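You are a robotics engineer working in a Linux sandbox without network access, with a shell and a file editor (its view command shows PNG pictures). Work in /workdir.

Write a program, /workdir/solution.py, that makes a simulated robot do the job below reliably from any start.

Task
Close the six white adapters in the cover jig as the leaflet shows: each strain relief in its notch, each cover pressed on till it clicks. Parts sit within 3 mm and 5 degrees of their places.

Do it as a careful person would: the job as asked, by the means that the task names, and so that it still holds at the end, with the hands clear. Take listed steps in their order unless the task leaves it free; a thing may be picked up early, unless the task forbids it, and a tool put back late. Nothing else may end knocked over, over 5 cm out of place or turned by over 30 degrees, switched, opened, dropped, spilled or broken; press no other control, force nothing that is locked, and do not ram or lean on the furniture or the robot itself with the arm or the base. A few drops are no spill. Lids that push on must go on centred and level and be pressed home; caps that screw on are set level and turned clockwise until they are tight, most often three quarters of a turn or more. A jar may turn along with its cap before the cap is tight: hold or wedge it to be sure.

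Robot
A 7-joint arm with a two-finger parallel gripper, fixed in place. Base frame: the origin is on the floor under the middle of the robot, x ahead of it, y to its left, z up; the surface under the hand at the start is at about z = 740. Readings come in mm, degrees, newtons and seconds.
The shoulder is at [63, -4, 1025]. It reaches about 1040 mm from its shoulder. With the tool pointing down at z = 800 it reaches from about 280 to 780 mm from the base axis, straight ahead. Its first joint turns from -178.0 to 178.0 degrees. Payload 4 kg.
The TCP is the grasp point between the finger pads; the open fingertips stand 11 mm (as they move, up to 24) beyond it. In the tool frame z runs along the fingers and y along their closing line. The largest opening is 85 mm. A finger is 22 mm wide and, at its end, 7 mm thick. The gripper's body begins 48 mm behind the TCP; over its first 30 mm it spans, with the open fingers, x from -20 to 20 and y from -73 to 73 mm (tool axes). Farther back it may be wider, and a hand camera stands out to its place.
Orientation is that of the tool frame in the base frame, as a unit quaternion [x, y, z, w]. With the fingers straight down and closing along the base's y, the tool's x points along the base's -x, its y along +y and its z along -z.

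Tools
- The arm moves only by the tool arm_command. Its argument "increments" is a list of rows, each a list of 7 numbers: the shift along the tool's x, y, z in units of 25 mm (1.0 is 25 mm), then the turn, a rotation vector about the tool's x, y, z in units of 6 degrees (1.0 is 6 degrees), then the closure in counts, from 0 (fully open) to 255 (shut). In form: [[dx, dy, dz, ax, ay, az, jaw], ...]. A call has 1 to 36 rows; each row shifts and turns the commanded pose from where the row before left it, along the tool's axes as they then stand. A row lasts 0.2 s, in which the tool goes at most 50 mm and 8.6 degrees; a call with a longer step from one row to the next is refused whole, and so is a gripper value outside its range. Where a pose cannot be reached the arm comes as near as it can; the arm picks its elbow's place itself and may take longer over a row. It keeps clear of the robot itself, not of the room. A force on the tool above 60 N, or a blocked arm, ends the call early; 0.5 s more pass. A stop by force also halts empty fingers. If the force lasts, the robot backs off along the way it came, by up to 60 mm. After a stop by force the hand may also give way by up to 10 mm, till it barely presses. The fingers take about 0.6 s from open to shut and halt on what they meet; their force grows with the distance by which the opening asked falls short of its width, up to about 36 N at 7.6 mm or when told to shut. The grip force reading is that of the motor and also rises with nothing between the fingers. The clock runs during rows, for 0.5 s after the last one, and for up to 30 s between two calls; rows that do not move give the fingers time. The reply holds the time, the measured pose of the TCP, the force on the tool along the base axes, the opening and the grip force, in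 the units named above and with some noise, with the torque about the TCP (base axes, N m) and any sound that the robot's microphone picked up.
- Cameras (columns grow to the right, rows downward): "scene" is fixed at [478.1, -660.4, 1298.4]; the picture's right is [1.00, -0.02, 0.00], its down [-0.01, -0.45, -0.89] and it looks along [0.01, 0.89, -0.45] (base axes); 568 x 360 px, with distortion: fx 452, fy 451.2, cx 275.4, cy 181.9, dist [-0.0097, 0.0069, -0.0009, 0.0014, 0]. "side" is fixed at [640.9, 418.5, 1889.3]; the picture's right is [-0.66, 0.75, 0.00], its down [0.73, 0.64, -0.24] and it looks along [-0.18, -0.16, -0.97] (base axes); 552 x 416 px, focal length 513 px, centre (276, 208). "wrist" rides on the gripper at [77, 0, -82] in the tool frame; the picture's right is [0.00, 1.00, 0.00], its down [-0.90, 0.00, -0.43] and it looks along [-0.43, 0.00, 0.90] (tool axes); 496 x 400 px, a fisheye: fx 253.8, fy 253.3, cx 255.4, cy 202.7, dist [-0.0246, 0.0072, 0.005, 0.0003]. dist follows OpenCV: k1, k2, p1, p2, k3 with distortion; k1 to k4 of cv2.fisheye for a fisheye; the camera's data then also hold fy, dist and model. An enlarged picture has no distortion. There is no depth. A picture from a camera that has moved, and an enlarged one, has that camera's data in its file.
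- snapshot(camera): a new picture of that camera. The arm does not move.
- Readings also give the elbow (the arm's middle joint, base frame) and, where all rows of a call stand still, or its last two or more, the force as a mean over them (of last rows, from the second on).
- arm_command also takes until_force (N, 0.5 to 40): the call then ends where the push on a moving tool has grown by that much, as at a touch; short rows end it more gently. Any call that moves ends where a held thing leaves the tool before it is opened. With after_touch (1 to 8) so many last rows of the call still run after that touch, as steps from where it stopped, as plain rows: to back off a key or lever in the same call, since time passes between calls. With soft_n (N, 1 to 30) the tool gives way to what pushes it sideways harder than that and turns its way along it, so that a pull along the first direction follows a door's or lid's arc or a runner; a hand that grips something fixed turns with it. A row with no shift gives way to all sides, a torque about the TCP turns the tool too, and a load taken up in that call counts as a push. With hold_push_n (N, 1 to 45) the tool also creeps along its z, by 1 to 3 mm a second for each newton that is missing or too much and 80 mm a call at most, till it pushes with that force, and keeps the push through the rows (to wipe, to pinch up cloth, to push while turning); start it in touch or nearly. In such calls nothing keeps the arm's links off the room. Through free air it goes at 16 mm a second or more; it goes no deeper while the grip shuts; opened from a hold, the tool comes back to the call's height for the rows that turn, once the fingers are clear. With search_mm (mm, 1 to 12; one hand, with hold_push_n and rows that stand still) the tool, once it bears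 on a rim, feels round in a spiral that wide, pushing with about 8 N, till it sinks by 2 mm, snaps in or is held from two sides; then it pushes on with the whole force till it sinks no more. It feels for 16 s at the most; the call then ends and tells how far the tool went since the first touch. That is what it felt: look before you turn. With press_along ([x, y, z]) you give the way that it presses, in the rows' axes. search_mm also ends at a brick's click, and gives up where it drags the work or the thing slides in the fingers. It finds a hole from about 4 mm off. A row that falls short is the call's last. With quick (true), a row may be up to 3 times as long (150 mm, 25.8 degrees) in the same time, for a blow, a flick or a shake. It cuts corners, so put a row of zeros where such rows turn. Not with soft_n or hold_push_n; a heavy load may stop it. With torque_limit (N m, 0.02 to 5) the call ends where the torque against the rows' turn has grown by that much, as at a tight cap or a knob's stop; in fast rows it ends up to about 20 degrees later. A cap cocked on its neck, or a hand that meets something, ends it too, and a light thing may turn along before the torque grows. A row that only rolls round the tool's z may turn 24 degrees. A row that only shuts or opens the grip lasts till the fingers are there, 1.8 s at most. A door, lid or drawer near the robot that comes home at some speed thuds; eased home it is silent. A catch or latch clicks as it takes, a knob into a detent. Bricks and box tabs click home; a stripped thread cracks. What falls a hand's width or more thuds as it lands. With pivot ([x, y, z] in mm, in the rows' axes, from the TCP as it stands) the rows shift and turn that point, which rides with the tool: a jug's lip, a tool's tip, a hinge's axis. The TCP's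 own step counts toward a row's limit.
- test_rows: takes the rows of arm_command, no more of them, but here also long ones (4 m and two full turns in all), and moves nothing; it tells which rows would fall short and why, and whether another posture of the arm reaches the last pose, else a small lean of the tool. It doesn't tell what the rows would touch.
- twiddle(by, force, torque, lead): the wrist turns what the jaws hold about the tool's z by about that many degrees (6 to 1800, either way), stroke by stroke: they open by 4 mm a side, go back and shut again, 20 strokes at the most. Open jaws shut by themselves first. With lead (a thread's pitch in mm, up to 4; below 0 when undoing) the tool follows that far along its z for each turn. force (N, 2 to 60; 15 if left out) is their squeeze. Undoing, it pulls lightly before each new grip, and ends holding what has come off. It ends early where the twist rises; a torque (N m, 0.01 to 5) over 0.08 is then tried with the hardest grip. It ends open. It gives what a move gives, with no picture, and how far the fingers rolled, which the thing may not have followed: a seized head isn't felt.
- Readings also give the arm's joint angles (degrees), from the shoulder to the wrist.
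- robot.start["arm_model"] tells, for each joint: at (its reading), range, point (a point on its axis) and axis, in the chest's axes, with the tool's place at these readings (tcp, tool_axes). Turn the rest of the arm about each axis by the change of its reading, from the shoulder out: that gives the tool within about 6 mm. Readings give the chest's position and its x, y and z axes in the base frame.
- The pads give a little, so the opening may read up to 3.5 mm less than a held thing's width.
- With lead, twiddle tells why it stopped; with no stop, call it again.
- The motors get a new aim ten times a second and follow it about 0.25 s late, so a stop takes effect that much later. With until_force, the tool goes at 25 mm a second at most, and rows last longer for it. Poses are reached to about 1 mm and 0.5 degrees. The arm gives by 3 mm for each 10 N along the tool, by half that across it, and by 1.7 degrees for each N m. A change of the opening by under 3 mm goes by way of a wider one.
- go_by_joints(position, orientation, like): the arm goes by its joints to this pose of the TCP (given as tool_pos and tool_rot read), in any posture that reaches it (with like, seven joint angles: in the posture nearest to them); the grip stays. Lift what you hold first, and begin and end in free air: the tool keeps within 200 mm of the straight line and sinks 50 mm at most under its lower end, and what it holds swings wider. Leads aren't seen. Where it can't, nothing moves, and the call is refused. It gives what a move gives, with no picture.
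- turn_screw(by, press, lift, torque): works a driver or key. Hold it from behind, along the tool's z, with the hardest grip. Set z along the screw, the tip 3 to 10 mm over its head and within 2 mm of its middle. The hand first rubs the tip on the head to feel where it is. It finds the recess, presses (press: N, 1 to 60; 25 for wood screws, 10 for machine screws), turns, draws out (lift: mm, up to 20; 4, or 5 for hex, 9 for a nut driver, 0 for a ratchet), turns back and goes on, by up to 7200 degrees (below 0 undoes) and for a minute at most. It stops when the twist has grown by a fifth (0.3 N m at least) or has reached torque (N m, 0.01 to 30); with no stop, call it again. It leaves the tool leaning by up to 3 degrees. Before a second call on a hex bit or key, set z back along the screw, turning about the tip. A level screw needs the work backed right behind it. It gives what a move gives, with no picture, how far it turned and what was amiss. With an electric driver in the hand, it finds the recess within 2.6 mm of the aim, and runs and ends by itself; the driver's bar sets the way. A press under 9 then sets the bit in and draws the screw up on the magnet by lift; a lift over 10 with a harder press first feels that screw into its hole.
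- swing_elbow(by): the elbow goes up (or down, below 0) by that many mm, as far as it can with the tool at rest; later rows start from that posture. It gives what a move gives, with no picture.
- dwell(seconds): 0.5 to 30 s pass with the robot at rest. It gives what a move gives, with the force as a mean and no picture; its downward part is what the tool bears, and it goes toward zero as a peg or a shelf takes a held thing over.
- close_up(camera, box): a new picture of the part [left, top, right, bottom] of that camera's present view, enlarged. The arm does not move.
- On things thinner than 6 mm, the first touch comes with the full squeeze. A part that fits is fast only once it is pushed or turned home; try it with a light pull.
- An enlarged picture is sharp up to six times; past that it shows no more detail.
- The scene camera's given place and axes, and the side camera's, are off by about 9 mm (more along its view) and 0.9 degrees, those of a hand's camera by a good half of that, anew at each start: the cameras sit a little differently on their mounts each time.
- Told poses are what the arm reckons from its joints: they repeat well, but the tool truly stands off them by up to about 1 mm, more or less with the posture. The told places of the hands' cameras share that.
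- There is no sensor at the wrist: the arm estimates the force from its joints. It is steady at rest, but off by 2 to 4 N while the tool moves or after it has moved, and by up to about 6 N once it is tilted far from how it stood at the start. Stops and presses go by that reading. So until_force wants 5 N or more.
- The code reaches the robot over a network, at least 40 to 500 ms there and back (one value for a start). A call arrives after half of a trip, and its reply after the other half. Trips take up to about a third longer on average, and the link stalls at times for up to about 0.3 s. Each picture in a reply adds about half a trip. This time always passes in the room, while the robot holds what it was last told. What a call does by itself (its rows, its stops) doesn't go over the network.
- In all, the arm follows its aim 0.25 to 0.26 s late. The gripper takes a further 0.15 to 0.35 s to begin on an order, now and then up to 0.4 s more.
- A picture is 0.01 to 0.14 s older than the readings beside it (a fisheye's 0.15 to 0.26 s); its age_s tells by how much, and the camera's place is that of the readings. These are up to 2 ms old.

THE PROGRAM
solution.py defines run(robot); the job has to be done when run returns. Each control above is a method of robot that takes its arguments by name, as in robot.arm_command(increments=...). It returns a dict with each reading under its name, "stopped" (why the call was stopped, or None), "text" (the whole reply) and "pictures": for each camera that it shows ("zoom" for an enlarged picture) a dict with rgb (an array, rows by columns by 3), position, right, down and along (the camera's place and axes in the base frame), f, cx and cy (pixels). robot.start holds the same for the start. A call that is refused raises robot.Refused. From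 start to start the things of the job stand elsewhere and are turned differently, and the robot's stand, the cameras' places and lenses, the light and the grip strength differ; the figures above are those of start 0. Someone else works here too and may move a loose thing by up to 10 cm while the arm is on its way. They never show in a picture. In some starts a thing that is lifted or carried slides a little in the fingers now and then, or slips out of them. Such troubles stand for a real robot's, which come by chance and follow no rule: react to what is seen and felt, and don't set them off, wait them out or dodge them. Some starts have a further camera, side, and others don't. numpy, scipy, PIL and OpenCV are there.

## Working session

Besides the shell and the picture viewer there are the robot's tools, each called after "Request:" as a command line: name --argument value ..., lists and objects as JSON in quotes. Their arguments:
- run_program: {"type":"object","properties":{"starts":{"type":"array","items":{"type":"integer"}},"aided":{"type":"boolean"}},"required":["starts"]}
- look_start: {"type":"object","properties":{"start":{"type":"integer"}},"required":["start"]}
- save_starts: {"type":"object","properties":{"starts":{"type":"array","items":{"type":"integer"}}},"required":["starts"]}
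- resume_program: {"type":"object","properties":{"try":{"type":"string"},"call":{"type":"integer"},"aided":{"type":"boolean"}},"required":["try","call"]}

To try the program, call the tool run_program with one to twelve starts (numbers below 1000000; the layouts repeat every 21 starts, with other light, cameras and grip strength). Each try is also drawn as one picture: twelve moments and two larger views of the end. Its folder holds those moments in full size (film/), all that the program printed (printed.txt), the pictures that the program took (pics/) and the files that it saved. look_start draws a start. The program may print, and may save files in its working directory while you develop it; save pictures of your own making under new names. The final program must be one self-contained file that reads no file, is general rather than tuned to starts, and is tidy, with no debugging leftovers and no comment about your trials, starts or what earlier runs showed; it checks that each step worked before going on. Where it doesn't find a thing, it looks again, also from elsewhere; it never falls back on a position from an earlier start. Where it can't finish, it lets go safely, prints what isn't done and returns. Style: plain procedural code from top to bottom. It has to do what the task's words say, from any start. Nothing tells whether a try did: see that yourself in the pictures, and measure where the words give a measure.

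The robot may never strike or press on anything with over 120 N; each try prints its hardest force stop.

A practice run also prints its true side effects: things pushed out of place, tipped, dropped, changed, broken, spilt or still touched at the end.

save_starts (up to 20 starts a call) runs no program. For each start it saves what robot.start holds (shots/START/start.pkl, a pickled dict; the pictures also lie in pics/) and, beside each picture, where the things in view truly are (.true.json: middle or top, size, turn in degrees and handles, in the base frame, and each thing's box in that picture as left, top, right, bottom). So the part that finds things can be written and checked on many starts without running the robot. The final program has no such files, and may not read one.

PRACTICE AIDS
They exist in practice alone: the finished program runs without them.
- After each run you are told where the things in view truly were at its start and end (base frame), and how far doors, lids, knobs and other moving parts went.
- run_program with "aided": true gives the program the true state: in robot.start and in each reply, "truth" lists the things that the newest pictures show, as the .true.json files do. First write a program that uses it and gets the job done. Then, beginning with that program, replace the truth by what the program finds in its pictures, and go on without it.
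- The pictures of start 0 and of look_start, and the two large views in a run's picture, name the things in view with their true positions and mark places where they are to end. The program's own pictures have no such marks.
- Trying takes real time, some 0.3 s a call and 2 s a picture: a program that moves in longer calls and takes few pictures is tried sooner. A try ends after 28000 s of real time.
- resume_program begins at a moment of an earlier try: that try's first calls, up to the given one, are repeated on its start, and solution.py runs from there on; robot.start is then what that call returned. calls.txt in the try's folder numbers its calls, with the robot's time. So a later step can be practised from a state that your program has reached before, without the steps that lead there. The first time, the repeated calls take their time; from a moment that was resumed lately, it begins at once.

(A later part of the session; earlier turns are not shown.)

Request:
run_program --starts '[40,31,35,25,33,21,22,26,27,28,34,37]' --aided true

```text
start 40: the program ran to its end; ended at 822 s after 513 calls; force stops 0; side effects: none; picture: runs/033_start40/film.png
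truly, at the start (base frame, mm): open white adapter middle [330.0, 606.0, 764.0], turned -45.0 degrees; open white adapter middle [391.0, 545.0, 764.0], turned -45.0 degrees; open white adapter middle [452.0, 484.0, 764.0], turned -45.0 degrees; open white adapter middle [513.0, 424.0, 764.0], turned -45.0 degrees; open white adapter middle [573.0, 363.0, 764.0], turned -45.0 degrees; open white adapter middle [634.0, 302.0, 764.0], turned -45.0 degrees; white strain relief middle [282.0, 543.0, 753.0], turned -57.0 degrees; white strain relief middle [347.0, 478.0, 753.0], turned -35.0 degrees; white strain relief middle [405.0, 420.0, 753.0], turned -53.0 degrees; white strain relief middle [470.0, 355.0, 753.0], turned -31.0 degrees; white strain relief middle [526.0, 299.0, 753.0], turned -55.0 degrees; white strain relief middle [590.0, 235.0, 753.0], turned -36.0 degrees; white adapter cover middle [94.0, 631.0, 749.0], turned -168.0 degrees; white adapter cover middle [222.0, 693.0, 749.0], turned 28.0 degrees; white adapter cover middle [396.0, 784.0, 749.0], turned -137.0 degrees; white adapter cover middle [832.0, 225.0, 749.0], turned 73.0 degrees
truly, at the end (base frame, mm): open white adapter middle [330.0, 606.0, 764.0], turned -45.0 degrees; open white adapter middle [391.0, 546.0, 764.0], turned -46.0 degrees; open white adapter middle [452.0, 485.0, 764.0], turned -45.0 degrees; open white adapter middle [512.0, 423.0, 764.0], turned -45.0 degrees; open white adapter middle [574.0, 364.0, 764.0], turned -45.0 degrees; open white adapter middle [635.0, 302.0, 764.0], turned -45.0 degrees; white strain relief middle [301.0, 554.0, 766.0], turned -46.0 degrees; white strain relief middle [361.0, 494.0, 765.0], turned -47.0 degrees; white strain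 relief middle [422.0, 432.0, 766.0], turned -46.0 degrees; white strain relief middle [482.0, 371.0, 765.0], turned -45.0 degrees; white strain relief middle [545.0, 312.0, 766.0], turned -45.0 degrees; white strain relief middle [605.0, 250.0, 766.0], turned -45.0 degrees; white adapter cover middle [330.0, 606.0, 776.0], turned -45.0 degrees; white adapter cover middle [391.0, 546.0, 776.0], turned -46.0 degrees; white adapter cover middle [452.0, 485.0, 776.0], turned -45.0 degrees; white adapter cover middle [512.0, 423.0, 776.0], turned -46.0 degrees

start 31: the program ran to its end; ended at 719 s after 455 calls; force stops 0; side effects: none; picture: runs/033_start31/film.png
truly, at the start (base frame, mm): open white adapter middle [366.0, 571.0, 764.0], turned -45.0 degrees; open white adapter middle [426.0, 510.0, 764.0], turned -45.0 degrees; open white adapter middle [487.0, 449.0, 764.0], turned -45.0 degrees; open white adapter middle [548.0, 388.0, 764.0], turned -45.0 degrees; open white adapter middle [609.0, 327.0, 764.0], turned -45.0 degrees; open white adapter middle [670.0, 267.0, 764.0], turned -45.0 degrees; white strain relief middle [318.0, 507.0, 753.0], turned -57.0 degrees; white strain relief middle [383.0, 442.0, 753.0], turned -35.0 degrees; white strain relief middle [440.0, 385.0, 753.0], turned -53.0 degrees; white strain relief middle [505.0, 320.0, 753.0], turned -31.0 degrees; white strain relief middle [561.0, 264.0, 753.0], turned -55.0 degrees; white strain relief middle [626.0, 199.0, 753.0], turned -36.0 degrees; white adapter cover middle [186.0, 541.0, 749.0], turned -134.0 degrees; white adapter cover middle [262.0, 670.0, 749.0], turned -129.0 degrees; white adapter cover middle [356.0, 786.0, 749.0], turned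 -20.0 degrees; white adapter cover middle [911.0, 289.0, 749.0], turned 24.0 degrees
truly, at the end (base frame, mm): open white adapter middle [365.0, 571.0, 764.0], turned -45.0 degrees; open white adapter middle [426.0, 510.0, 764.0], turned -45.0 degrees; open white adapter middle [487.0, 449.0, 764.0], turned -45.0 degrees; open white adapter middle [548.0, 388.0, 764.0], turned -45.0 degrees; open white adapter middle [609.0, 327.0, 764.0], turned -45.0 degrees; open white adapter middle [670.0, 267.0, 764.0], turned -45.0 degrees; white strain relief middle [336.0, 519.0, 765.0], turned -45.0 degrees; white strain relief middle [397.0, 458.0, 766.0], turned -45.0 degrees; white strain relief middle [458.0, 397.0, 765.0], turned -47.0 degrees; white strain relief middle [518.0, 336.0, 765.0], turned -46.0 degrees; white strain relief middle [579.0, 276.0, 766.0], turned -47.0 degrees; white strain relief middle [640.0, 214.0, 765.0], turned -46.0 degrees; white adapter cover middle [365.0, 571.0, 776.0], turned -45.0 degrees; white adapter cover middle [426.0, 510.0, 776.0], turned -45.0 degrees; white adapter cover middle [487.0, 449.0, 776.0], turned -45.0 degrees; white adapter cover middle [548.0, 388.0, 776.0], turned -45.0 degrees

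start 35: the program ran to its end; ended at 793 s after 474 calls; force stops 0; side effects: none; picture: runs/033_start35/film.png
truly, at the start (base frame, mm): open white adapter middle [366.0, 571.0, 764.0], turned -45.0 degrees; open white adapter middle [426.0, 510.0, 764.0], turned -45.0 degrees; open white adapter middle [487.0, 449.0, 764.0], turned -45.0 degrees; open white adapter middle [548.0, 388.0, 764.0], turned -45.0 degrees; open white adapter middle [609.0, 327.0, 764.0], turned -45.0 degrees; open white adapter middle [670.0, 267.0, 764.0], turned -45.0 degrees; white strain relief middle [318.0, 507.0, 753.0], turned -57.0 degrees; white strain relief middle [383.0, 442.0, 753.0], turned -35.0 degrees; white strain relief middle [440.0, 385.0, 753.0], turned -53.0 degrees; white strain relief middle [505.0, 320.0, 753.0], turned -31.0 degrees; white strain relief middle [561.0, 264.0, 753.0], turned -55.0 degrees; white strain relief middle [626.0, 199.0, 753.0], turned -36.0 degrees; white adapter cover middle [198.0, 515.0, 749.0], turned -51.0 degrees; white adapter cover middle [156.0, 728.0, 749.0], turned -60.0 degrees; white adapter cover middle [348.0, 795.0, 749.0], turned 37.0 degrees; white adapter cover middle [848.0, 325.0, 749.0], turned -124.0 degrees
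truly, at the end (base frame, mm): open white adapter middle [366.0, 571.0, 764.0], turned -45.0 degrees; open white adapter middle [425.0, 509.0, 764.0], turned -46.0 degrees; open white adapter middle [487.0, 449.0, 764.0], turned -45.0 degrees; open white adapter middle [548.0, 388.0, 764.0], turned -45.0 degrees; open white adapter middle [609.0, 327.0, 764.0], turned -45.0 degrees; open white adapter middle [670.0, 266.0, 764.0], turned -45.0 degrees; white strain relief middle [336.0, 519.0, 766.0], turned -46.0 degrees; white strain relief middle [395.0, 457.0, 765.0], turned -45.0 degrees; white strain relief middle [457.0, 397.0, 765.0], turned -45.0 degrees; white strain relief middle [518.0, 336.0, 765.0], turned -45.0 degrees; white strain relief middle [579.0, 276.0, 766.0], turned -46.0 degrees; white strain relief middle [640.0, 214.0, 765.0], turned -46.0 degrees; white adapter cover middle [366.0, 571.0, 776.0], turned -45.0 degrees; white adapter cover middle [425.0, 509.0, 776.0], turned -46.0 degrees; white adapter cover middle [487.0, 449.0, 776.0], turned -45.0 degrees; white adapter cover middle [548.0, 388.0, 776.0], turned -45.0 degrees

start 25: the program ran to its end; ended at 704 s after 448 calls; force stops 0; side effects: none; picture: runs/033_start25/film.png
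truly, at the start (base frame, mm): open white adapter middle [260.0, 535.0, 764.0], turned -45.0 degrees; open white adapter middle [320.0, 474.0, 764.0], turned -45.0 degrees; open white adapter middle [381.0, 414.0, 764.0], turned -45.0 degrees; open white adapter middle [442.0, 353.0, 764.0], turned -45.0 degrees; open white adapter middle [503.0, 292.0, 764.0], turned -45.0 degrees; open white adapter middle [564.0, 231.0, 764.0], turned -45.0 degrees; white strain relief middle [212.0, 472.0, 753.0], turned -57.0 degrees; white strain relief middle [276.0, 407.0, 753.0], turned -35.0 degrees; white strain relief middle [334.0, 350.0, 753.0], turned -53.0 degrees; white strain relief middle [399.0, 285.0, 753.0], turned -31.0 degrees; white strain relief middle [455.0, 228.0, 753.0], turned -55.0 degrees; white strain relief middle [520.0, 164.0, 753.0], turned -36.0 degrees; white adapter cover middle [13.0, 554.0, 749.0], turned 146.0 degrees; white adapter cover middle [123.0, 642.0, 749.0], turned 20.0 degrees; white adapter cover middle [276.0, 769.0, 749.0], turned -87.0 degrees; white adapter cover middle [689.0, 113.0, 749.0], turned 122.0 degrees
truly, at the end (base frame, mm): open white adapter middle [260.0, 535.0, 764.0], turned -44.0 degrees; open white adapter middle [321.0, 474.0, 764.0], turned -45.0 degrees; open white adapter middle [381.0, 414.0, 764.0], turned -45.0 degrees; open white adapter middle [442.0, 352.0, 764.0], turned -45.0 degrees; open white adapter middle [503.0, 292.0, 764.0], turned -45.0 degrees; open white adapter middle [563.0, 231.0, 764.0], turned -45.0 degrees; white strain relief middle [232.0, 483.0, 766.0], turned -44.0 degrees; white strain relief middle [291.0, 422.0, 765.0], turned -45.0 degrees; white strain relief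 middle [352.0, 362.0, 765.0], turned -46.0 degrees; white strain relief middle [412.0, 300.0, 766.0], turned -44.0 degrees; white strain relief middle [473.0, 240.0, 766.0], turned -45.0 degrees; white strain relief middle [534.0, 179.0, 766.0], turned -44.0 degrees; white adapter cover middle [260.0, 535.0, 776.0], turned -44.0 degrees; white adapter cover middle [321.0, 474.0, 776.0], turned -45.0 degrees; white adapter cover middle [381.0, 414.0, 776.0], turned -45.0 degrees; white adapter cover middle [503.0, 292.0, 776.0], turned -45.0 degrees

start 33: the program ran to its end; ended at 816 s after 507 calls; force stops 0; side effects: none; picture: runs/033_start33/film.png
truly, at the start (base frame, mm): open white adapter middle [366.0, 571.0, 764.0], turned -45.0 degrees; open white adapter middle [426.0, 510.0, 764.0], turned -45.0 degrees; open white adapter middle [487.0, 449.0, 764.0], turned -45.0 degrees; open white adapter middle [548.0, 388.0, 764.0], turned -45.0 degrees; open white adapter middle [609.0, 327.0, 764.0], turned -45.0 degrees; open white adapter middle [670.0, 267.0, 764.0], turned -45.0 degrees; white strain relief middle [318.0, 507.0, 753.0], turned -57.0 degrees; white strain relief middle [383.0, 442.0, 753.0], turned -35.0 degrees; white strain relief middle [440.0, 385.0, 753.0], turned -53.0 degrees; white strain relief middle [505.0, 320.0, 753.0], turned -31.0 degrees; white strain relief middle [561.0, 264.0, 753.0], turned -55.0 degrees; white strain relief middle [626.0, 199.0, 753.0], turned -36.0 degrees; white adapter cover middle [125.0, 545.0, 749.0], turned -171.0 degrees; white adapter cover middle [264.0, 672.0, 749.0], turned -176.0 degrees; white adapter cover middle [450.0, 752.0, 749.0], turned 85.0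 degrees; white adapter cover middle [862.0, 333.0, 749.0], turned 129.0 degrees
truly, at the end (base frame, mm): open white adapter middle [366.0, 571.0, 764.0], turned -45.0 degrees; open white adapter middle [426.0, 510.0, 764.0], turned -45.0 degrees; open white adapter middle [487.0, 449.0, 764.0], turned -45.0 degrees; open white adapter middle [548.0, 388.0, 764.0], turned -45.0 degrees; open white adapter middle [609.0, 327.0, 764.0], turned -45.0 degrees; open white adapter middle [670.0, 267.0, 764.0], turned -45.0 degrees; white strain relief middle [336.0, 519.0, 766.0], turned -49.0 degrees; white strain relief middle [396.0, 458.0, 765.0], turned -46.0 degrees; white strain relief middle [457.0, 397.0, 766.0], turned -46.0 degrees; white strain relief middle [518.0, 336.0, 765.0], turned -46.0 degrees; white strain relief middle [580.0, 275.0, 766.0], turned -46.0 degrees; white strain relief middle [640.0, 215.0, 765.0], turned -46.0 degrees; white adapter cover middle [366.0, 571.0, 776.0], turned -46.0 degrees; white adapter cover middle [426.0, 510.0, 776.0], turned -46.0 degrees; white adapter cover middle [487.0, 449.0, 776.0], turned -45.0 degrees; white adapter cover middle [548.0, 388.0, 776.0], turned -46.0 degrees

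start 21: the program ran to its end; ended at 902 s after 545 calls; force stops 0; side effects: none; picture: runs/033_start21/film.png
truly, at the start (base frame, mm): open white adapter middle [366.0, 500.0, 764.0], turned -45.0 degrees; open white adapter middle [426.0, 439.0, 764.0], turned -45.0 degrees; open white adapter middle [487.0, 378.0, 764.0], turned -45.0 degrees; open white adapter middle [548.0, 317.0, 764.0], turned -45.0 degrees; open white adapter middle [609.0, 257.0, 764.0], turned -45.0 degrees; open white adapter middle [670.0, 196.0, 764.0], turned -45.0 degrees; white strain relief middle [318.0, 437.0, 753.0], turned -57.0 degrees; white strain relief middle [383.0, 372.0, 753.0], turned -35.0 degrees; white strain relief middle [440.0, 314.0, 753.0], turned -53.0 degrees; white strain relief middle [505.0, 249.0, 753.0], turned -31.0 degrees; white strain relief middle [561.0, 193.0, 753.0], turned -55.0 degrees; white strain relief middle [626.0, 129.0, 753.0], turned -36.0 degrees; white adapter cover middle [188.0, 452.0, 749.0], turned 18.0 degrees; white adapter cover middle [225.0, 576.0, 749.0], turned 22.0 degrees; white adapter cover middle [406.0, 672.0, 749.0], turned 19.0 degrees; white adapter cover middle [898.0, 160.0, 749.0], turned 82.0 degrees
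truly, at the end (base frame, mm): open white adapter middle [365.0, 500.0, 764.0], turned -45.0 degrees; open white adapter middle [426.0, 438.0, 764.0], turned -46.0 degrees; open white adapter middle [487.0, 378.0, 764.0], turned -45.0 degrees; open white adapter middle [548.0, 318.0, 764.0], turned -46.0 degrees; open white adapter middle [609.0, 257.0, 764.0], turned -45.0 degrees; open white adapter middle [670.0, 196.0, 764.0], turned -45.0 degrees; white strain relief middle [336.0, 448.0, 766.0], turned -45.0 degrees; white strain relief middle [395.0, 386.0, 765.0], turned -45.0 degrees; white strain relief middle [458.0, 326.0, 765.0], turned -45.0 degrees; white strain relief middle [519.0, 266.0, 765.0], turned -45.0 degrees; white strain relief middle [579.0, 205.0, 765.0], turned -47.0 degrees; white strain relief middle [640.0, 144.0, 765.0], turned -45.0 degrees; white adapter cover middle [365.0, 500.0, 776.0], turned -45.0 degrees; white adapter cover middle [426.0, 438.0, 776.0], turned -46.0 degrees; white adapter cover middle [487.0, 378.0, 776.0], turned -45.0 degrees; white adapter cover middle [548.0, 318.0, 776.0], turned -45.0 degrees

start 22: the program ran to its end; ended at 854 s after 515 calls; force stops 0; side effects: none; picture: runs/033_start22/film.png
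truly, at the start (base frame, mm): open white adapter middle [260.0, 535.0, 764.0], turned -45.0 degrees; open white adapter middle [320.0, 474.0, 764.0], turned -45.0 degrees; open white adapter middle [381.0, 414.0, 764.0], turned -45.0 degrees; open white adapter middle [442.0, 353.0, 764.0], turned -45.0 degrees; open white adapter middle [503.0, 292.0, 764.0], turned -45.0 degrees; open white adapter middle [564.0, 231.0, 764.0], turned -45.0 degrees; white strain relief middle [212.0, 472.0, 753.0], turned -57.0 degrees; white strain relief middle [276.0, 407.0, 753.0], turned -35.0 degrees; white strain relief middle [334.0, 350.0, 753.0], turned -53.0 degrees; white strain relief middle [399.0, 285.0, 753.0], turned -31.0 degrees; white strain relief middle [455.0, 228.0, 753.0], turned -55.0 degrees; white strain relief middle [520.0, 164.0, 753.0], turned -36.0 degrees; white adapter cover middle [52.0, 554.0, 749.0], turned 23.0 degrees; white adapter cover middle [151.0, 629.0, 749.0], turned 41.0 degrees; white adapter cover middle [266.0, 717.0, 749.0], turned -177.0 degrees; white adapter cover middle [608.0, 117.0, 749.0], turned -55.0 degrees
truly, at the end (base frame, mm): open white adapter middle [260.0, 535.0, 764.0], turned -46.0 degrees; open white adapter middle [320.0, 475.0, 764.0], turned -45.0 degrees; open white adapter middle [381.0, 413.0, 764.0], turned -46.0 degrees; open white adapter middle [442.0, 353.0, 764.0], turned -46.0 degrees; open white adapter middle [503.0, 292.0, 764.0], turned -45.0 degrees; open white adapter middle [563.0, 231.0, 764.0], turned -45.0 degrees; white strain relief middle [230.0, 484.0, 766.0], turned -46.0 degrees; white strain relief middle [290.0, 423.0, 766.0], turned -45.0 degrees; white strain relief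 middle [350.0, 362.0, 765.0], turned -47.0 degrees; white strain relief middle [412.0, 301.0, 765.0], turned -46.0 degrees; white strain relief middle [473.0, 240.0, 765.0], turned -46.0 degrees; white strain relief middle [533.0, 179.0, 765.0], turned -47.0 degrees; white adapter cover middle [260.0, 535.0, 776.0], turned -45.0 degrees; white adapter cover middle [320.0, 475.0, 776.0], turned -45.0 degrees; white adapter cover middle [381.0, 414.0, 775.0], turned -46.0 degrees; white adapter cover middle [503.0, 292.0, 776.0], turned -45.0 degrees

start 26: the program ran to its end; ended at 716 s after 462 calls; force stops 0; side effects: none; picture: runs/033_start26/film.png
truly, at the start (base frame, mm): open white adapter middle [260.0, 606.0, 764.0], turned -45.0 degrees; open white adapter middle [320.0, 545.0, 764.0], turned -45.0 degrees; open white adapter middle [381.0, 484.0, 764.0], turned -45.0 degrees; open white adapter middle [442.0, 424.0, 764.0], turned -45.0 degrees; open white adapter middle [503.0, 363.0, 764.0], turned -45.0 degrees; open white adapter middle [564.0, 302.0, 764.0], turned -45.0 degrees; white strain relief middle [212.0, 543.0, 753.0], turned -57.0 degrees; white strain relief middle [276.0, 478.0, 753.0], turned -35.0 degrees; white strain relief middle [334.0, 420.0, 753.0], turned -53.0 degrees; white strain relief middle [399.0, 355.0, 753.0], turned -31.0 degrees; white strain relief middle [455.0, 299.0, 753.0], turned -55.0 degrees; white strain relief middle [520.0, 235.0, 753.0], turned -36.0 degrees; white adapter cover middle [20.0, 597.0, 749.0], turned -11.0 degrees; white adapter cover middle [159.0, 693.0, 749.0], turned 39.0 degrees; white adapter cover middle [302.0, 802.0, 749.0], turned -80.0 degrees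; white adapter cover middle [755.0, 223.0, 749.0], turned 83.0 degrees
truly, at the end (base frame, mm): open white adapter middle [260.0, 606.0, 764.0], turned -45.0 degrees; open white adapter middle [320.0, 544.0, 764.0], turned -44.0 degrees; open white adapter middle [381.0, 484.0, 764.0], turned -45.0 degrees; open white adapter middle [442.0, 423.0, 764.0], turned -45.0 degrees; open white adapter middle [503.0, 363.0, 764.0], turned -45.0 degrees; open white adapter middle [564.0, 302.0, 764.0], turned -45.0 degrees; white strain relief middle [231.0, 554.0, 765.0], turned -43.0 degrees; white strain relief middle [291.0, 492.0, 765.0], turned -46.0 degrees; white strain relief middle [351.0, 432.0, 765.0], turned -47.0 degrees; white strain relief middle [413.0, 371.0, 765.0], turned -44.0 degrees; white strain relief middle [474.0, 311.0, 766.0], turned -45.0 degrees; white strain relief middle [534.0, 250.0, 765.0], turned -45.0 degrees; white adapter cover middle [260.0, 606.0, 776.0], turned -45.0 degrees; white adapter cover middle [320.0, 544.0, 776.0], turned -44.0 degrees; white adapter cover middle [381.0, 484.0, 776.0], turned -45.0 degrees; white adapter cover middle [442.0, 423.0, 776.0], turned -45.0 degrees

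start 27: the program ran to its end; ended at 669 s after 435 calls; force stops 0; side effects: none; picture: runs/033_start27/film.png
truly, at the start (base frame, mm): open white adapter middle [330.0, 465.0, 764.0], turned -45.0 degrees; open white adapter middle [391.0, 404.0, 764.0], turned -45.0 degrees; open white adapter middle [452.0, 343.0, 764.0], turned -45.0 degrees; open white adapter middle [513.0, 282.0, 764.0], turned -45.0 degrees; open white adapter middle [573.0, 221.0, 764.0], turned -45.0 degrees; open white adapter middle [634.0, 161.0, 764.0], turned -45.0 degrees; white strain relief middle [282.0, 401.0, 753.0], turned -57.0 degrees; white strain relief middle [347.0, 336.0, 753.0], turned -35.0 degrees; white strain relief middle [405.0, 279.0, 753.0], turned -53.0 degrees; white strain relief middle [470.0, 214.0, 753.0], turned -31.0 degrees; white strain relief middle [526.0, 158.0, 753.0], turned -55.0 degrees; white strain relief middle [590.0, 93.0, 753.0], turned -36.0 degrees; white adapter cover middle [171.0, 550.0, 749.0], turned 16.0 degrees; white adapter cover middle [331.0, 605.0, 749.0], turned 160.0 degrees; white adapter cover middle [199.0, 694.0, 749.0], turned -169.0 degrees; white adapter cover middle [913.0, 118.0, 749.0], turned 27.0 degrees
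truly, at the end (base frame, mm): open white adapter middle [330.0, 464.0, 764.0], turned -45.0 degrees; open white adapter middle [391.0, 403.0, 764.0], turned -45.0 degrees; open white adapter middle [452.0, 342.0, 764.0], turned -45.0 degrees; open white adapter middle [513.0, 282.0, 764.0], turned -45.0 degrees; open white adapter middle [574.0, 222.0, 764.0], turned -45.0 degrees; open white adapter middle [634.0, 160.0, 764.0], turned -45.0 degrees; white strain relief middle [301.0, 412.0, 765.0], turned -45.0 degrees; white strain relief middle [362.0, 351.0, 765.0], turned -45.0 degrees; white strain relief middle [422.0, 291.0, 765.0], turned -46.0 degrees; white strain relief middle [483.0, 230.0, 765.0], turned -45.0 degrees; white strain relief middle [544.0, 169.0, 765.0], turned -45.0 degrees; white strain relief middle [605.0, 108.0, 765.0], turned -45.0 degrees; white adapter cover middle [330.0, 464.0, 776.0], turned -45.0 degrees; white adapter cover middle [452.0, 342.0, 776.0], turned -45.0 degrees; white adapter cover middle [391.0, 403.0, 776.0], turned -44.0 degrees; white adapter cover middle [513.0, 282.0, 776.0], turned -46.0 degrees

start 28: the program ran to its end; ended at 648 s after 411 calls; force stops 0; side effects: none; picture: runs/033_start28/film.png
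truly, at the start (base frame, mm): open white adapter middle [330.0, 465.0, 764.0], turned -45.0 degrees; open white adapter middle [391.0, 404.0, 764.0], turned -45.0 degrees; open white adapter middle [452.0, 343.0, 764.0], turned -45.0 degrees; open white adapter middle [513.0, 282.0, 764.0], turned -45.0 degrees; open white adapter middle [573.0, 221.0, 764.0], turned -45.0 degrees; open white adapter middle [634.0, 161.0, 764.0], turned -45.0 degrees; white strain relief middle [282.0, 401.0, 753.0], turned -57.0 degrees; white strain relief middle [347.0, 336.0, 753.0], turned -35.0 degrees; white strain relief middle [405.0, 279.0, 753.0], turned -53.0 degrees; white strain relief middle [470.0, 214.0, 753.0], turned -31.0 degrees; white strain relief middle [526.0, 158.0, 753.0], turned -55.0 degrees; white strain relief middle [590.0, 93.0, 753.0], turned -36.0 degrees; white adapter cover middle [113.0, 500.0, 749.0], turned -84.0 degrees; white adapter cover middle [215.0, 569.0, 749.0], turned 37.0 degrees; white adapter cover middle [310.0, 647.0, 749.0], turned -40.0 degrees; white adapter cover middle [822.0, 224.0, 749.0], turned -172.0 degrees
truly, at the end (base frame, mm): open white adapter middle [330.0, 465.0, 764.0], turned -45.0 degrees; open white adapter middle [391.0, 403.0, 764.0], turned -45.0 degrees; open white adapter middle [452.0, 343.0, 764.0], turned -45.0 degrees; open white adapter middle [513.0, 282.0, 764.0], turned -45.0 degrees; open white adapter middle [574.0, 221.0, 764.0], turned -45.0 degrees; open white adapter middle [634.0, 160.0, 764.0], turned -45.0 degrees; white strain relief middle [301.0, 413.0, 765.0], turned -45.0 degrees; white strain relief middle [361.0, 351.0, 765.0], turned -45.0 degrees; white strain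 relief middle [422.0, 290.0, 765.0], turned -45.0 degrees; white strain relief middle [484.0, 229.0, 766.0], turned -45.0 degrees; white strain relief middle [545.0, 169.0, 766.0], turned -45.0 degrees; white strain relief middle [605.0, 108.0, 765.0], turned -46.0 degrees; white adapter cover middle [330.0, 465.0, 776.0], turned -45.0 degrees; white adapter cover middle [391.0, 403.0, 776.0], turned -45.0 degrees; white adapter cover middle [452.0, 343.0, 776.0], turned -45.0 degrees; white adapter cover middle [513.0, 282.0, 776.0], turned -45.0 degrees

start 34: the program ran to its end; ended at 1020 s after 575 calls; force stops 0; side effects: none; picture: runs/033_start34/film.png
truly, at the start (base frame, mm): open white adapter middle [295.0, 500.0, 764.0], turned -45.0 degrees; open white adapter middle [356.0, 439.0, 764.0], turned -45.0 degrees; open white adapter middle [416.0, 378.0, 764.0], turned -45.0 degrees; open white adapter middle [477.0, 317.0, 764.0], turned -45.0 degrees; open white adapter middle [538.0, 257.0, 764.0], turned -45.0 degrees; open white adapter middle [599.0, 196.0, 764.0], turned -45.0 degrees; white strain relief middle [247.0, 437.0, 753.0], turned -57.0 degrees; white strain relief middle [312.0, 372.0, 753.0], turned -35.0 degrees; white strain relief middle [369.0, 314.0, 753.0], turned -53.0 degrees; white strain relief middle [434.0, 249.0, 753.0], turned -31.0 degrees; white strain relief middle [491.0, 193.0, 753.0], turned -55.0 degrees; white strain relief middle [555.0, 129.0, 753.0], turned -36.0 degrees; white adapter cover middle [194.0, 574.0, 749.0], turned 125.0 degrees; white adapter cover middle [89.0, 443.0, 749.0], turned 71.0 degrees; white adapter cover middle [359.0, 701.0, 749.0], turned 47.0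 degrees; white adapter cover middle [777.0, 133.0, 749.0], turned 111.0 degrees
truly, at the end (base frame, mm): open white adapter middle [295.0, 500.0, 764.0], turned -45.0 degrees; open white adapter middle [356.0, 439.0, 764.0], turned -45.0 degrees; open white adapter middle [416.0, 379.0, 764.0], turned -45.0 degrees; open white adapter middle [477.0, 318.0, 764.0], turned -45.0 degrees; open white adapter middle [538.0, 257.0, 764.0], turned -45.0 degrees; open white adapter middle [599.0, 196.0, 764.0], turned -45.0 degrees; white strain relief middle [266.0, 448.0, 766.0], turned -46.0 degrees; white strain relief middle [327.0, 387.0, 765.0], turned -45.0 degrees; white strain relief middle [387.0, 326.0, 765.0], turned -45.0 degrees; white strain relief middle [447.0, 265.0, 765.0], turned -45.0 degrees; white strain relief middle [509.0, 205.0, 766.0], turned -45.0 degrees; white strain relief middle [570.0, 144.0, 765.0], turned -44.0 degrees; white adapter cover middle [356.0, 439.0, 776.0], turned -45.0 degrees; white adapter cover middle [295.0, 500.0, 776.0], turned -45.0 degrees; white adapter cover middle [416.0, 379.0, 776.0], turned -45.0 degrees; white adapter cover middle [477.0, 318.0, 776.0], turned -45.0 degrees

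start 37: the program ran to its end; ended at 996 s after 562 calls; force stops 0; side effects: none; picture: runs/033_start37/film.png
truly, at the start (base frame, mm): open white adapter middle [366.0, 500.0, 764.0], turned -45.0 degrees; open white adapter middle [426.0, 439.0, 764.0], turned -45.0 degrees; open white adapter middle [487.0, 378.0, 764.0], turned -45.0 degrees; open white adapter middle [548.0, 317.0, 764.0], turned -45.0 degrees; open white adapter middle [609.0, 257.0, 764.0], turned -45.0 degrees; open white adapter middle [670.0, 196.0, 764.0], turned -45.0 degrees; white strain relief middle [318.0, 437.0, 753.0], turned -57.0 degrees; white strain relief middle [383.0, 372.0, 753.0], turned -35.0 degrees; white strain relief middle [440.0, 314.0, 753.0], turned -53.0 degrees; white strain relief middle [505.0, 249.0, 753.0], turned -31.0 degrees; white strain relief middle [561.0, 193.0, 753.0], turned -55.0 degrees; white strain relief middle [626.0, 129.0, 753.0], turned -36.0 degrees; white adapter cover middle [155.0, 468.0, 749.0], turned 116.0 degrees; white adapter cover middle [225.0, 605.0, 749.0], turned 16.0 degrees; white adapter cover middle [292.0, 744.0, 749.0], turned -106.0 degrees; white adapter cover middle [800.0, 123.0, 749.0], turned -51.0 degrees
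truly, at the end (base frame, mm): open white adapter middle [366.0, 500.0, 764.0], turned -45.0 degrees; open white adapter middle [426.0, 439.0, 764.0], turned -45.0 degrees; open white adapter middle [487.0, 378.0, 764.0], turned -45.0 degrees; open white adapter middle [548.0, 317.0, 764.0], turned -45.0 degrees; open white adapter middle [609.0, 257.0, 764.0], turned -45.0 degrees; open white adapter middle [670.0, 196.0, 764.0], turned -45.0 degrees; white strain relief middle [337.0, 448.0, 766.0], turned -45.0 degrees; white strain relief middle [397.0, 387.0, 765.0], turned -44.0 degrees; white strain relief middle [458.0, 326.0, 766.0], turned -46.0 degrees; white strain relief middle [519.0, 265.0, 765.0], turned -45.0 degrees; white strain relief middle [579.0, 205.0, 766.0], turned -45.0 degrees; white strain relief middle [640.0, 143.0, 766.0], turned -45.0 degrees; white adapter cover middle [366.0, 500.0, 776.0], turned -44.0 degrees; white adapter cover middle [426.0, 439.0, 776.0], turned -45.0 degrees; white adapter cover middle [487.0, 378.0, 776.0], turned -45.0 degrees; white adapter cover middle [609.0, 257.0, 776.0], turned -45.0 degrees
```

```bash
cd /workdir; python3 my/tab.py runs/033_* | cut -c1-200; grep -H -E "Setback|Not done|closed\.|clicked|Error" runs/033_*/printed.txt | cut -c1-170
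```

```text
# 033_start21 the hand did not get where it should (stoppe; 6 of 6
  0 g(-1 -1 1/-1 1) PUT c(0 -1 0/0 1)
  1 g(-1 2 1/-1 2) PUT c(-1 2 7/-1 7) c(-1 2 7/-1 6) c(-1 1 5/-1 4) c(0 0 5/-1 4) c(-1 1 5/-1 4) c(-1 1 5/-1 4) c(-1 1 4/-1 4) c(0 1 3/0 3)
  2 g(0 1 1/0 0) PUT PUT c(0 1 1/0 1)
  3 g(0 3 0/0 2) PUT c(0 0 1/0 1)
  4 g(-1 1 1/-1 0) PUT c(-2 0 0/-2 1)
  5 g(-1 3 2/-1 3) PUT c(-1 2 4/-1 4) c(-1 2 4/-2 4) c(-1 3 4/-1 4) c(0 4 4/0 5) c(0 2 4/0 4)
# 033_start22 the hand did not get where it should (stoppe; 6 of 6
  0 p7:1.8 g(-1 0 11/-1 1) g(-2 0 1/-2 0) WIRE g(-2 0 1/-2 0) PUT c(-1 0 1/0 0)
  1 g(1 0 0/1 1) PUT c(1 0 1/1 1)
  2 g(-4 6 4/-3 8) g(-3 4 3/-3 5) g(-4 4 1/-4 5) PUT c(-3 4 4/-3 6) c(-2 1 4/-2 4) c(-1 1 4/-1 4) c(-1 2 5/-1 4) c(-1 2 4/-1 4) c(-1 2 2/-2 2)
  3 p7:2.9 g(1 0 -12/0 1) g(1 0 -16/1 1) g(0 0 0/0 1) PUT c(0 1 2/0 1)
  4 g(-1 0 1/-1 0) PUT c(-1 0 2/-1 2)
  5 g(0 0 0/0 1) PUT c(-1 1 2/-2 1)
# 033_start25 6 of 6
  0 g(-1 -1 -1/-1 1) PUT c(-1 0 -11/-1 0) c(0 0 0/0 1)
  1 g(0 1 -1/0 1) PUT c(0 1 4/0 5) c(1 1 4/1 4) c(0 1 3/0 4)
  2 g(-1 1 -1/-1 0) PUT c(-1 1 -1/-1 1)
  3 g(1 0 0/0 0) PUT c(2 0 -1/1 1)
  4 g(0 0 -1/0 0) PUT c(0 0 -1/0 0)
  5 g(1 -1 -1/1 1) PUT c(1 -1 -1/1 1)
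# 033_start26 a finger met something on its way down to a ; 6 of 6
  0 g(1 0 0/1 0) PUT c(1 0 -1/2 1)
  1 g(-1 1 1/-1 1) PUT c(-2 2 4/-2 5) c(-1 1 4/-2 4) c(-1 2 3/-2 4)
  2 g(0 0 -1/0 0) PUT c(-1 0 -1/-2 1)
  3 g(0 0 0/0 0) PUT c(1 0 -1/1 0)
  4 g(-1 0 0/-1 0) PUT c(0 0 -1/0 0)
  5 g(0 0 0/0 0) PUT c(0 0 2/0 3)
# 033_start27 NUDGE; 6 of 6
  0 g(0 0 1/0 0) PUT c(0 0 1/0 0)
  1 g(0 0 1/0 0) PUT c(0 0 2/0 2)
  2 g(0 0 0/0 1) PUT c(-1 1 1/-1 0)
  3 g(0 0 3/0 3) PUT c(0 1 4/0 3) c(0 1 2/0 2)
  4 g(0 0 0/0 1) PUT c(0 1 0/0 1)
  5 g(0 0 0/0 0) PUT c(0 1 -1/0 1)
# 033_start28 6 of 6
  0 g(0 0 0/0 0) PUT c(0 0 0/0 1)
  1 g(0 1 0/-1 1) PUT c(0 1 3/0 3)
  2 g(0 1 1/0 1) PUT c(0 1 0/0 1)
  3 g(0 1 1/0 0) PUT c(0 0 2/0 2)
  4 g(-1 1 1/-1 1) PUT c(-1 0 1/0 1)
  5 g(0 1 1/0 1) PUT c(-1 1 0/-1 0)
# 033_start31 the hand did not get where it should (stoppe; 2x NUDGE; 6 of 6
  0 g(0 0 0/0 0) PUT c(0 0 0/0 0)
  1 g(0 0 2/0 1) PUT c(1 0 3/0 1)
  2 p7:2.4 g(-1 1 0/-1 1) PUT c(-2 0 2/-2 1)
  3 g(0 0 0/0 0) PUT c(0 1 2/-1 2)
  4 p7:4.6 g(0 0 1/0 0) PUT c(-1 -1 2/-2 2)
  5 g(0 0 1/0 0) PUT c(-1 0 2/-1 2)
# 033_start33 6 of 6
  0 p7:5.1 g(-2 0 0/-2 0) PUT c(-2 0 9/-2 9) c(-2 0 5/-2 4) c(-2 -1 3/-2 4) c(-3 0 2/-4 2) c(-4 0 2/-4 2)
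  1 g(-1 1 3/-1 2) PUT c(-1 0 6/-1 5) c(-1 1 4/-1 4)
  2 g(0 0 0/-1 1) PUT c(-1 1 0/-1 0)
  3 g(0 0 2/0 2) PUT c(0 1 2/-1 2)
  4 g(-1 -1 -2/-1 0) PUT c(-1 0 -1/-1 1)
  5 g(0 0 0/0 1) PUT c(-1 0 5/-1 5) c(-1 1 4/-1 4)
# 033_start34 6x a cover is no longer where it was; 6 of 6
  0 p7:3.9 g(-1 0 0/-1 0) PUT c(-1 0 0/-1 0)
  1 g(0 0 -1/0 0) PUT c(0 0 9/0 9) c(0 1 5/0 5) c(1 1 4/0 5) c(0 1 3/0 3)
  2 g(0 0 0/0 0) PUT c(0 1 -1/0 1)
  3 g(0 0 0/0 0) PUT c(0 1 2/0 3)
  4 g(-1 -1 -1/-1 0) PUT c(0 0 -1/0 0)
  5 g(1 0 0/1 0) PUT c(0 1 1/1 1)
# 033_start35 NUDGE; 6 of 6
  0 g(-1 -1 0/-1 1) PUT c(-1 -1 2/-1 2)
  1 g(0 0 6/0 1) g(2 0 -9/1 2) g(1 0 0/1 0) PUT c(1 1 1/1 0)
  2 g(0 1 0/0 0) PUT c(0 0 1/0 1)
  3 g(0 0 0/0 0) PUT c(0 1 2/0 2)
  4 g(0 0 0/0 0) PUT c(-1 -1 3/-1 3)
  5 g(0 0 1/0 0) PUT c(-1 0 2/-1 2)
# 033_start37 6 of 6
  0 g(-1 -1 1/-1 1) PUT c(-1 -1 0/0 1)
  1 g(1 0 -1/1 0) PUT c(1 1 0/1 0)
  2 g(-1 0 0/-1 0) PUT c(-1 0 1/-1 1)
  3 g(-1 1 2/-1 2) PUT c(-1 1 5/0 5) c(-1 0 4/-1 5) c(-1 1 5/0 6) c(-1 0 6/0 6) c(-1 2 6/0 6) c(0 1 6/0 6) c(-1 0 5/-1 5) c(-1 0 4/-1 4) c(0 0 4/0 3)
  4 g(-1 0 0/-1 1) PUT c(0 0 0/0 0)
  5 g(0 0 0/0 0) PUT c(0 0 2/0 2)
# 033_start40 NUDGE; 6 of 6
  0 g(-1 -1 0/-1 1) PUT c(-1 -1 2/-1 2)
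  1 g(0 1 1/-1 1) PUT c(0 1 4/0 5) c(-2 1 4/-2 5) c(-3 0 3/-3 4) c(-1 1 1/-2 1)
  2 p7:3.0 g(-1 -1 0/-1 1) PUT c(0 0 1/-1 1)
  3 g(1 1 0/1 0) PUT c(1 1 3/0 3)
  4 g(-1 -1 -2/-1 2) PUT c(0 0 -1/0 1)
  5 g(0 0 0/0 0) PUT c(1 0 0/0 1)
runs/033_start21/printed.txt:Setback: the hand did not get where it should (stopped in row 9: the held thing left the tool; the commanded pose is now the measured one)
runs/033_start21/printed.txt:6 of 6 adapters are closed.
runs/033_start22/printed.txt:Setback: the hand did not get where it should (stopped in row 3: the force on the tool changed by as much as was asked; the commanded pose no
runs/033_start22/printed.txt:6 of 6 adapters are closed.
runs/033_start25/printed.txt:6 of 6 adapters are closed.
runs/033_start26/printed.txt:Setback: a finger met something on its way down to a cover
runs/033_start26/printed.txt:6 of 6 adapters are closed.
runs/033_start27/printed.txt:6 of 6 adapters are closed.
runs/033_start28/printed.txt:6 of 6 adapters are closed.
runs/033_start31/printed.txt:Setback: the hand did not get where it should (stopped in row 10: the held thing left the tool; the commanded pose is now the measured one)
runs/033_start31/printed.txt:6 of 6 adapters are closed.
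runs/033_start33/printed.txt:6 of 6 adapters are closed.
runs/033_start34/printed.txt:Setback: a cover is no longer where it was
runs/033_start34/printed.txt:Setback: a cover is no longer where it was
runs/033_start34/printed.txt:Setback: a cover is no longer where it was
runs/033_start34/printed.txt:Setback: a cover is no longer where it was
runs/033_start34/printed.txt:Setback: a cover is no longer where it was
runs/033_start34/printed.txt:Setback: a cover is no longer where it was
runs/033_start34/printed.txt:6 of 6 adapters are closed.
runs/033_start35/printed.txt:6 of 6 adapters are closed.
runs/033_start37/printed.txt:6 of 6 adapters are closed.
runs/033_start40/printed.txt:6 of 6 adapters are closed.
```

```bash
cd /workdir; grep -n -E "^== (survey|pick|shift|turn|nudge|put)|^survey|^measure_cover|Setback" runs/033_start34/printed.txt | cut -c1-200 | sed -n 1,90p; cat my/pick.py
```

```text
22:== pick_relief ([-75.36 202.37 4.8 -11.72 -0 0]) t=45.3 call 26
33:== pick_relief ([-75.91 113.58 4.62 9.8 -0 0]) t=90.8 call 50
43:== pick_relief ([-76.34 30.14 4.88 -7.73 -0 0]) t=132.0 call 72
53:== pick_relief ([-76.97 -58.76 4.86 13.81 -0 0]) t=173.2 call 94
63:== pick_relief ([-77.45 -141.01 4.8 -9.69 -0 0]) t=214.1 call 116
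73:== pick_relief ([-78.12 -229.79 4.86 8.81 -0 0]) t=255.8 call 138
77:== survey (1) t=292.7 call 156
78:measure_cover ([-186.91 321.06 11 114 -0 0]) -> [-187.63 319.79 11.14 115.9 -0 0]
79:measure_cover ([-21.77 338.68 11 168 -0 0]) -> [-21.37 337.94 10.55 169.83 -0 0]
80:measure_cover ([183.59 311.14 11 90 -0 0]) -> [185.8 310.01 10.4 91.89 -0 0]
81:survey (1) -> ([-187.63 319.79 11.14 115.9 -0 0], [-21.37 337.94 10.55 169.83 -0 0], [185.8 310.01 10.4 91.89 -0 0])
84:== pick_cover ([-187.63 319.79 11.14 115.9 -0 0], [0 0 5.02 0 -0 0]) t=305.1 call 165
85:measure_cover ([-187.63 319.79 11.14 115.9 -0 0]) -> [-187.2 320.23 11.27 115.92 -0 0]
87:== put_cover_on ([-0.03 0 -4.89 -0.35 -0.02 0], 0) t=318.2 call 171
88:measure_cover ([-3.32 214.02 75.47 -0.23 0.26 -0.24], 18, 0, (0, -5, -10)) -> [-3.94 214.3 75.19 -0.25 0.19 -0.31]
89:measure_cover ([-3.05 214.81 54.09 -0.25 -0.19 -0.02], 18, 0, (0, -5, -10)) -> [-3.07 214.5 54.05 -0.3 -0.11 -0.07]
90:measure_cover ([-2.37 213.65 46.85 -0.3 -0.11 -0.07], 18, 0, (0, -5, -10)) -> [-2.3 213.97 46.74 -0.28 -0.12 -0.1]
94:measure_cover ([-2.78 214.21 37.61 -0.18 -0 0]) -> [-2.48 214.15 37.52 0.31 0 0.25]
95:== survey (1) t=338.5 call 183
96:measure_cover ([-21.79 338.8 11 168 -0 0]) -> [-21.3 337.95 10.85 169.8 -0 0]
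97:measure_cover ([184.06 311.26 11 90 -0 0]) -> [185.89 310.09 10.7 91.95 -0 0]
98:survey (1) -> ([-21.3 337.95 10.85 169.8 -0 0], [185.89 310.09 10.7 91.95 -0 0])
101:== pick_cover ([-21.3 337.95 10.85 169.8 -0 0], [0 0 5.02 0 -0 0]) t=348.1 call 191
102:measure_cover ([-21.3 337.95 10.85 169.8 -0 0]) -> [-20.74 338.07 11.7 169.85 -0 0]
104:== put_cover_on ([0.52 -0 -5.56 0.01 -0.22 0], 1) t=362.7 call 197
105:measure_cover ([-3.56 128.34 73.8 -0.29 0.04 0.02], 18, 0, (0, -5, -10)) -> [-4.1 128.87 73.07 -0.38 0.06 0.73]
106:measure_cover ([-3.6 128.03 54.56 0.13 0.2 0.17], 18, 0, (0, -5, -10)) -> [-3.45 127.55 54.76 0.12 0.05 -0.22]
107:measure_cover ([-3.74 127.4 46.66 -0.35 0.01 -0.32], 18, 0, (0, -5, -10)) -> [-3.69 127.51 46.25 -0.3 -0 -0.76]
111:measure_cover ([-3.74 127.98 37.68 -0.1 -0 0]) -> [-3.02 128.11 37.35 -0.33 -0.3 -0.23]
112:== survey (1) t=384.3 call 209
113:measure_cover ([183.89 311.14 11 90 -0 0]) -> [185.63 310.06 10.74 91.91 -0 0]
114:survey (1) -> ([185.63 310.06 10.74 91.91 -0 0])
115:== turn_cover ([185.63 310.06 10.74 91.91 -0 0], [-2.45 0.94 7.3 -21 16 0]) t=390.1 call 214
116:measure_cover ([185.63 310.06 10.74 91.91 -0 0]) -> [185.82 309.43 11.43 91.89 -0 0]
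117:== survey (1) t=406.4 call 222
118:measure_cover ([184.29 310.51 11 78 -0 0]) -> [186.01 309.19 11.02 80.43 -0 0]
119:survey (1) -> ([186.01 309.19 11.02 80.43 -0 0])
121:== shift_cover ([186.01 309.19 11.02 80.43 -0 0], [-3.57 0 7.72 0 22 0], [120 340 11 80 0 0]) t=412.3 call 227
122:== pick_cover ([186.01 309.19 11.02 80.43 -0 0], [-3.57 0 7.72 0 22 0]) t=412.3 call 227
123:measure_cover ([186.01 309.19 11.02 80.43 -0 0]) -> [186.28 308.68 11.16 80.41 -0 0]
126:== survey (1) t=436.2 call 238
127:measure_cover ([117.96 341.86 11 78 -0 0]) -> [119.93 340.55 10.62 79.97 -0 0]
128:survey (1) -> ([119.93 340.55 10.62 79.97 -0 0])
131:== pick_cover ([119.93 340.55 10.62 79.97 -0 0], [0 0 5.02 0 -0 0]) t=446.3 call 245
132:measure_cover ([119.93 340.55 10.62 79.97 -0 0]) -> [120.62 340.21 11.16 79.93 -0 0]
134:== put_cover_on ([-0.61 0 -5.4 0.29 -0.15 -0], 2) t=458.5 call 251
135:measure_cover ([-5.12 42.01 73.26 -0.22 0.1 0.02], 18, 0, (0, -5, -10)) -> [-5.92 42.39 73.19 -0.54 -0.29 -0.24]
136:measure_cover ([-4.69 42.61 54.99 -0.07 -0.01 0.14], 18, 0, (0, -5, -10)) -> [-4.49 42.58 55.2 0.03 0.21 0.04]
137:measure_cover ([-4.07 42.3 46.7 -0.44 0.21 0.04], 18, 0, (0, -5, -10)) -> [-3.93 42.57 46.28 -0.5 0.22 0.09]
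141:measure_cover ([-4.41 42.58 37.53 -0.31 -0 0]) -> [-3.69 42.41 37.67 -0.49 -0.48 0.11]
142:== survey (1) t=477.4 call 263
143:survey (1) -> ()
144:== survey (-1) t=483.6 call 267
145:measure_cover ([-53.9 -347.22 11 -60 -0 0]) -> [-53.94 -347.91 10.41 -58.91 -0 0]
146:measure_cover ([-180.22 -400.99 11 -90 -0 0]) -> [-181.17 -401.8 10.64 -91.65 -0 0]
147:measure_cover ([73.93 -384.41 11 156 -0 0]) -> [74.63 -385.48 10.29 155.42 -0 0]
148:measure_cover ([62.1 -628.35 39 96 -0 0]) -> None
149:survey (-1) -> ([-53.94 -347.91 10.41 -58.91 -0 0], [-181.17 -401.8 10.64 -91.65 -0 0], [74.63 -385.48 10.29 155.42 -0 0])
152:== pick_cover ([-181.17 -401.8 10.64 -91.65 -0 0], [0 0 5.02 0 -0 0]) t=498.4 call 277
153:measure_cover ([-181.17 -401.8 10.64 -91.65 -0 0]) -> [-180.93 -401.25 11.63 -91.68 -0 0]
155:== put_cover_on ([0.24 0 -5.23 0.06 0.2 -0], 5) t=511.1 call 283
156:measure_cover ([-5.93 -213.85 74.33 -0.34 0.21 -0.26], 18, 0, (0, -5, -10)) -> [-6.27 -214.07 73.5 -0.47 -0.2 -0.59]
157:measure_cover ([-6.12 -214.7 54.9 -0.11 -0.04 0.09], 18, 0, (0, -5, -10)) -> [-6.17 -214.26 55.08 -0.03 0 0.02]
158:measure_cover ([-5.76 -215.54 46.78 -0.03 0 0.02], 18, 0, (0, -5, -10)) -> [-5.71 -215.62 46.61 -0.09 0.15 0.03]
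162:measure_cover ([-5.84 -215.02 37.59 -0.16 -0 0]) -> [-5.81 -215.58 37.19 -0.11 0 0.9]
163:== survey (-1) t=530.6 call 295
164:measure_cover ([-53.59 -347.38 11 -60 -0 0]) -> [-53.89 -348.08 10.61 -58.89 -0 0]
165:measure_cover ([74 -384.38 11 156 -0 0]) -> [74.57 -385.53 10.47 155.42 -0 0]
166:measure_cover ([62.18 -628.05 39 96 -0 0]) -> None
167:survey (-1) -> ([-53.89 -348.08 10.61 -58.89 -0 0], [74.57 -385.53 10.47 155.42 -0 0])
170:== pick_cover ([-53.89 -348.08 10.61 -58.89 -0 0], [0 0 5.02 0 -0 0]) t=542.8 call 304
171:measure_cover ([-53.89 -348.08 10.61 -58.89 -0 0]) -> [-53.69 -348.58 11.54 -58.92 -0 0]
173:== put_cover_on ([-0.66 -0 -5.42 -0.05 -0.17 -0], 4) t=554.5 call 310
174:measure_cover ([-5.68 -129.04 74.64 -0.45 0.08 0.02], 18, 0, (0, -5, -10)) -> [-5.46 -128.66 73.97 -0.56 -0.43 -0.24]
175:measure_cover ([-5.11 -129.36 54.77 0.1 0.24 -0.14], 18, 0, (0, -5, -10)) -> [-5.27 -129.5 54.8 -0.04 0.41 -0.16]
176:measure_cover ([-5.24 -129.25 47.21 -0.55 0.03 0.12], 18, 0, (0, -5, -10)) -> [-5.43 -129.01 47.35 -0.54 0.02 0.22]
180:measure_cover ([-5.39 -129.26 37.92 -0.23 -0 0]) -> [-5.34 -129.07 37.24 0.01 -0.26 -0.73]
181:== survey (-1) t=573.3 call 322
182:measure_cover ([47.15 -372.33 11 156 -0 0]) -> [49.36 -373.34 10.46 -24.63 -0 0]
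183:measure_cover ([62.18 -627.99 39 96 -0 0]) -> None
184:survey (-1) -> ([49.36 -373.34 10.46 -24.63 -0 0])
187:== pick_cover ([49.36 -373.34 10.46 -24.63 -0 0], [0 0 5.02 0 -0 0]) t=588.0 call 330
188:measure_cover ([49.36 -373.34 10.46 -24.63 -0 0]) -> None
189:Setback: a cover is no longer where it was
190:== survey (0) t=593.6 call 333
191:survey (0) -> ()
192:== survey (-1) t=600.4 call 337
193:measure_cover ([48.8 -373.22 11 156 -0 0]) -> [49.54 -373.54 10.22 -24.56 -0 0]
194:measure_cover ([62.26 -628.12 39 96 -0 0]) -> None
195:survey (-1) -> ([49.54 -373.54 10.22 -24.56 -0 0])
import sys,pickle,numpy as np,cv2
# usage: run:call,call ...  or run:wireN
tiles=[]
for a in sys.argv[2:]:
    d,w=a.split(':'); L=pickle.load(open('runs/'+d+'/log.pkl','rb'))
    for k in w.split(','):
        vs=[v for v in L if v.get('tag') and v['tag'][0]==int(k[1:]) and v['tag'][1].startswith({'w':'wire','g':'gauge','c':'cover'}[k[0]])][-1:] if k[0].isalpha() else [v for v in L if v['call']==int(k)]
        for v in vs:
            S=int(sys.argv[1]); im=cv2.resize(v['rgb'],(S,S),interpolation=cv2.INTER_AREA); cv2.putText(im,f"{d[4:]} {k}",(4,14),0,0.5,(255,0,255),1); tiles.append(im)
n=max(1,1300//S)
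while len(tiles)%n and len(tiles)>n: tiles.append(tiles[0]*0)
cv2.imwrite('my/a.png',np.vstack([np.hstack(tiles[i:i+n]) for i in range(0,len(tiles),n)])[...,::-1])
```

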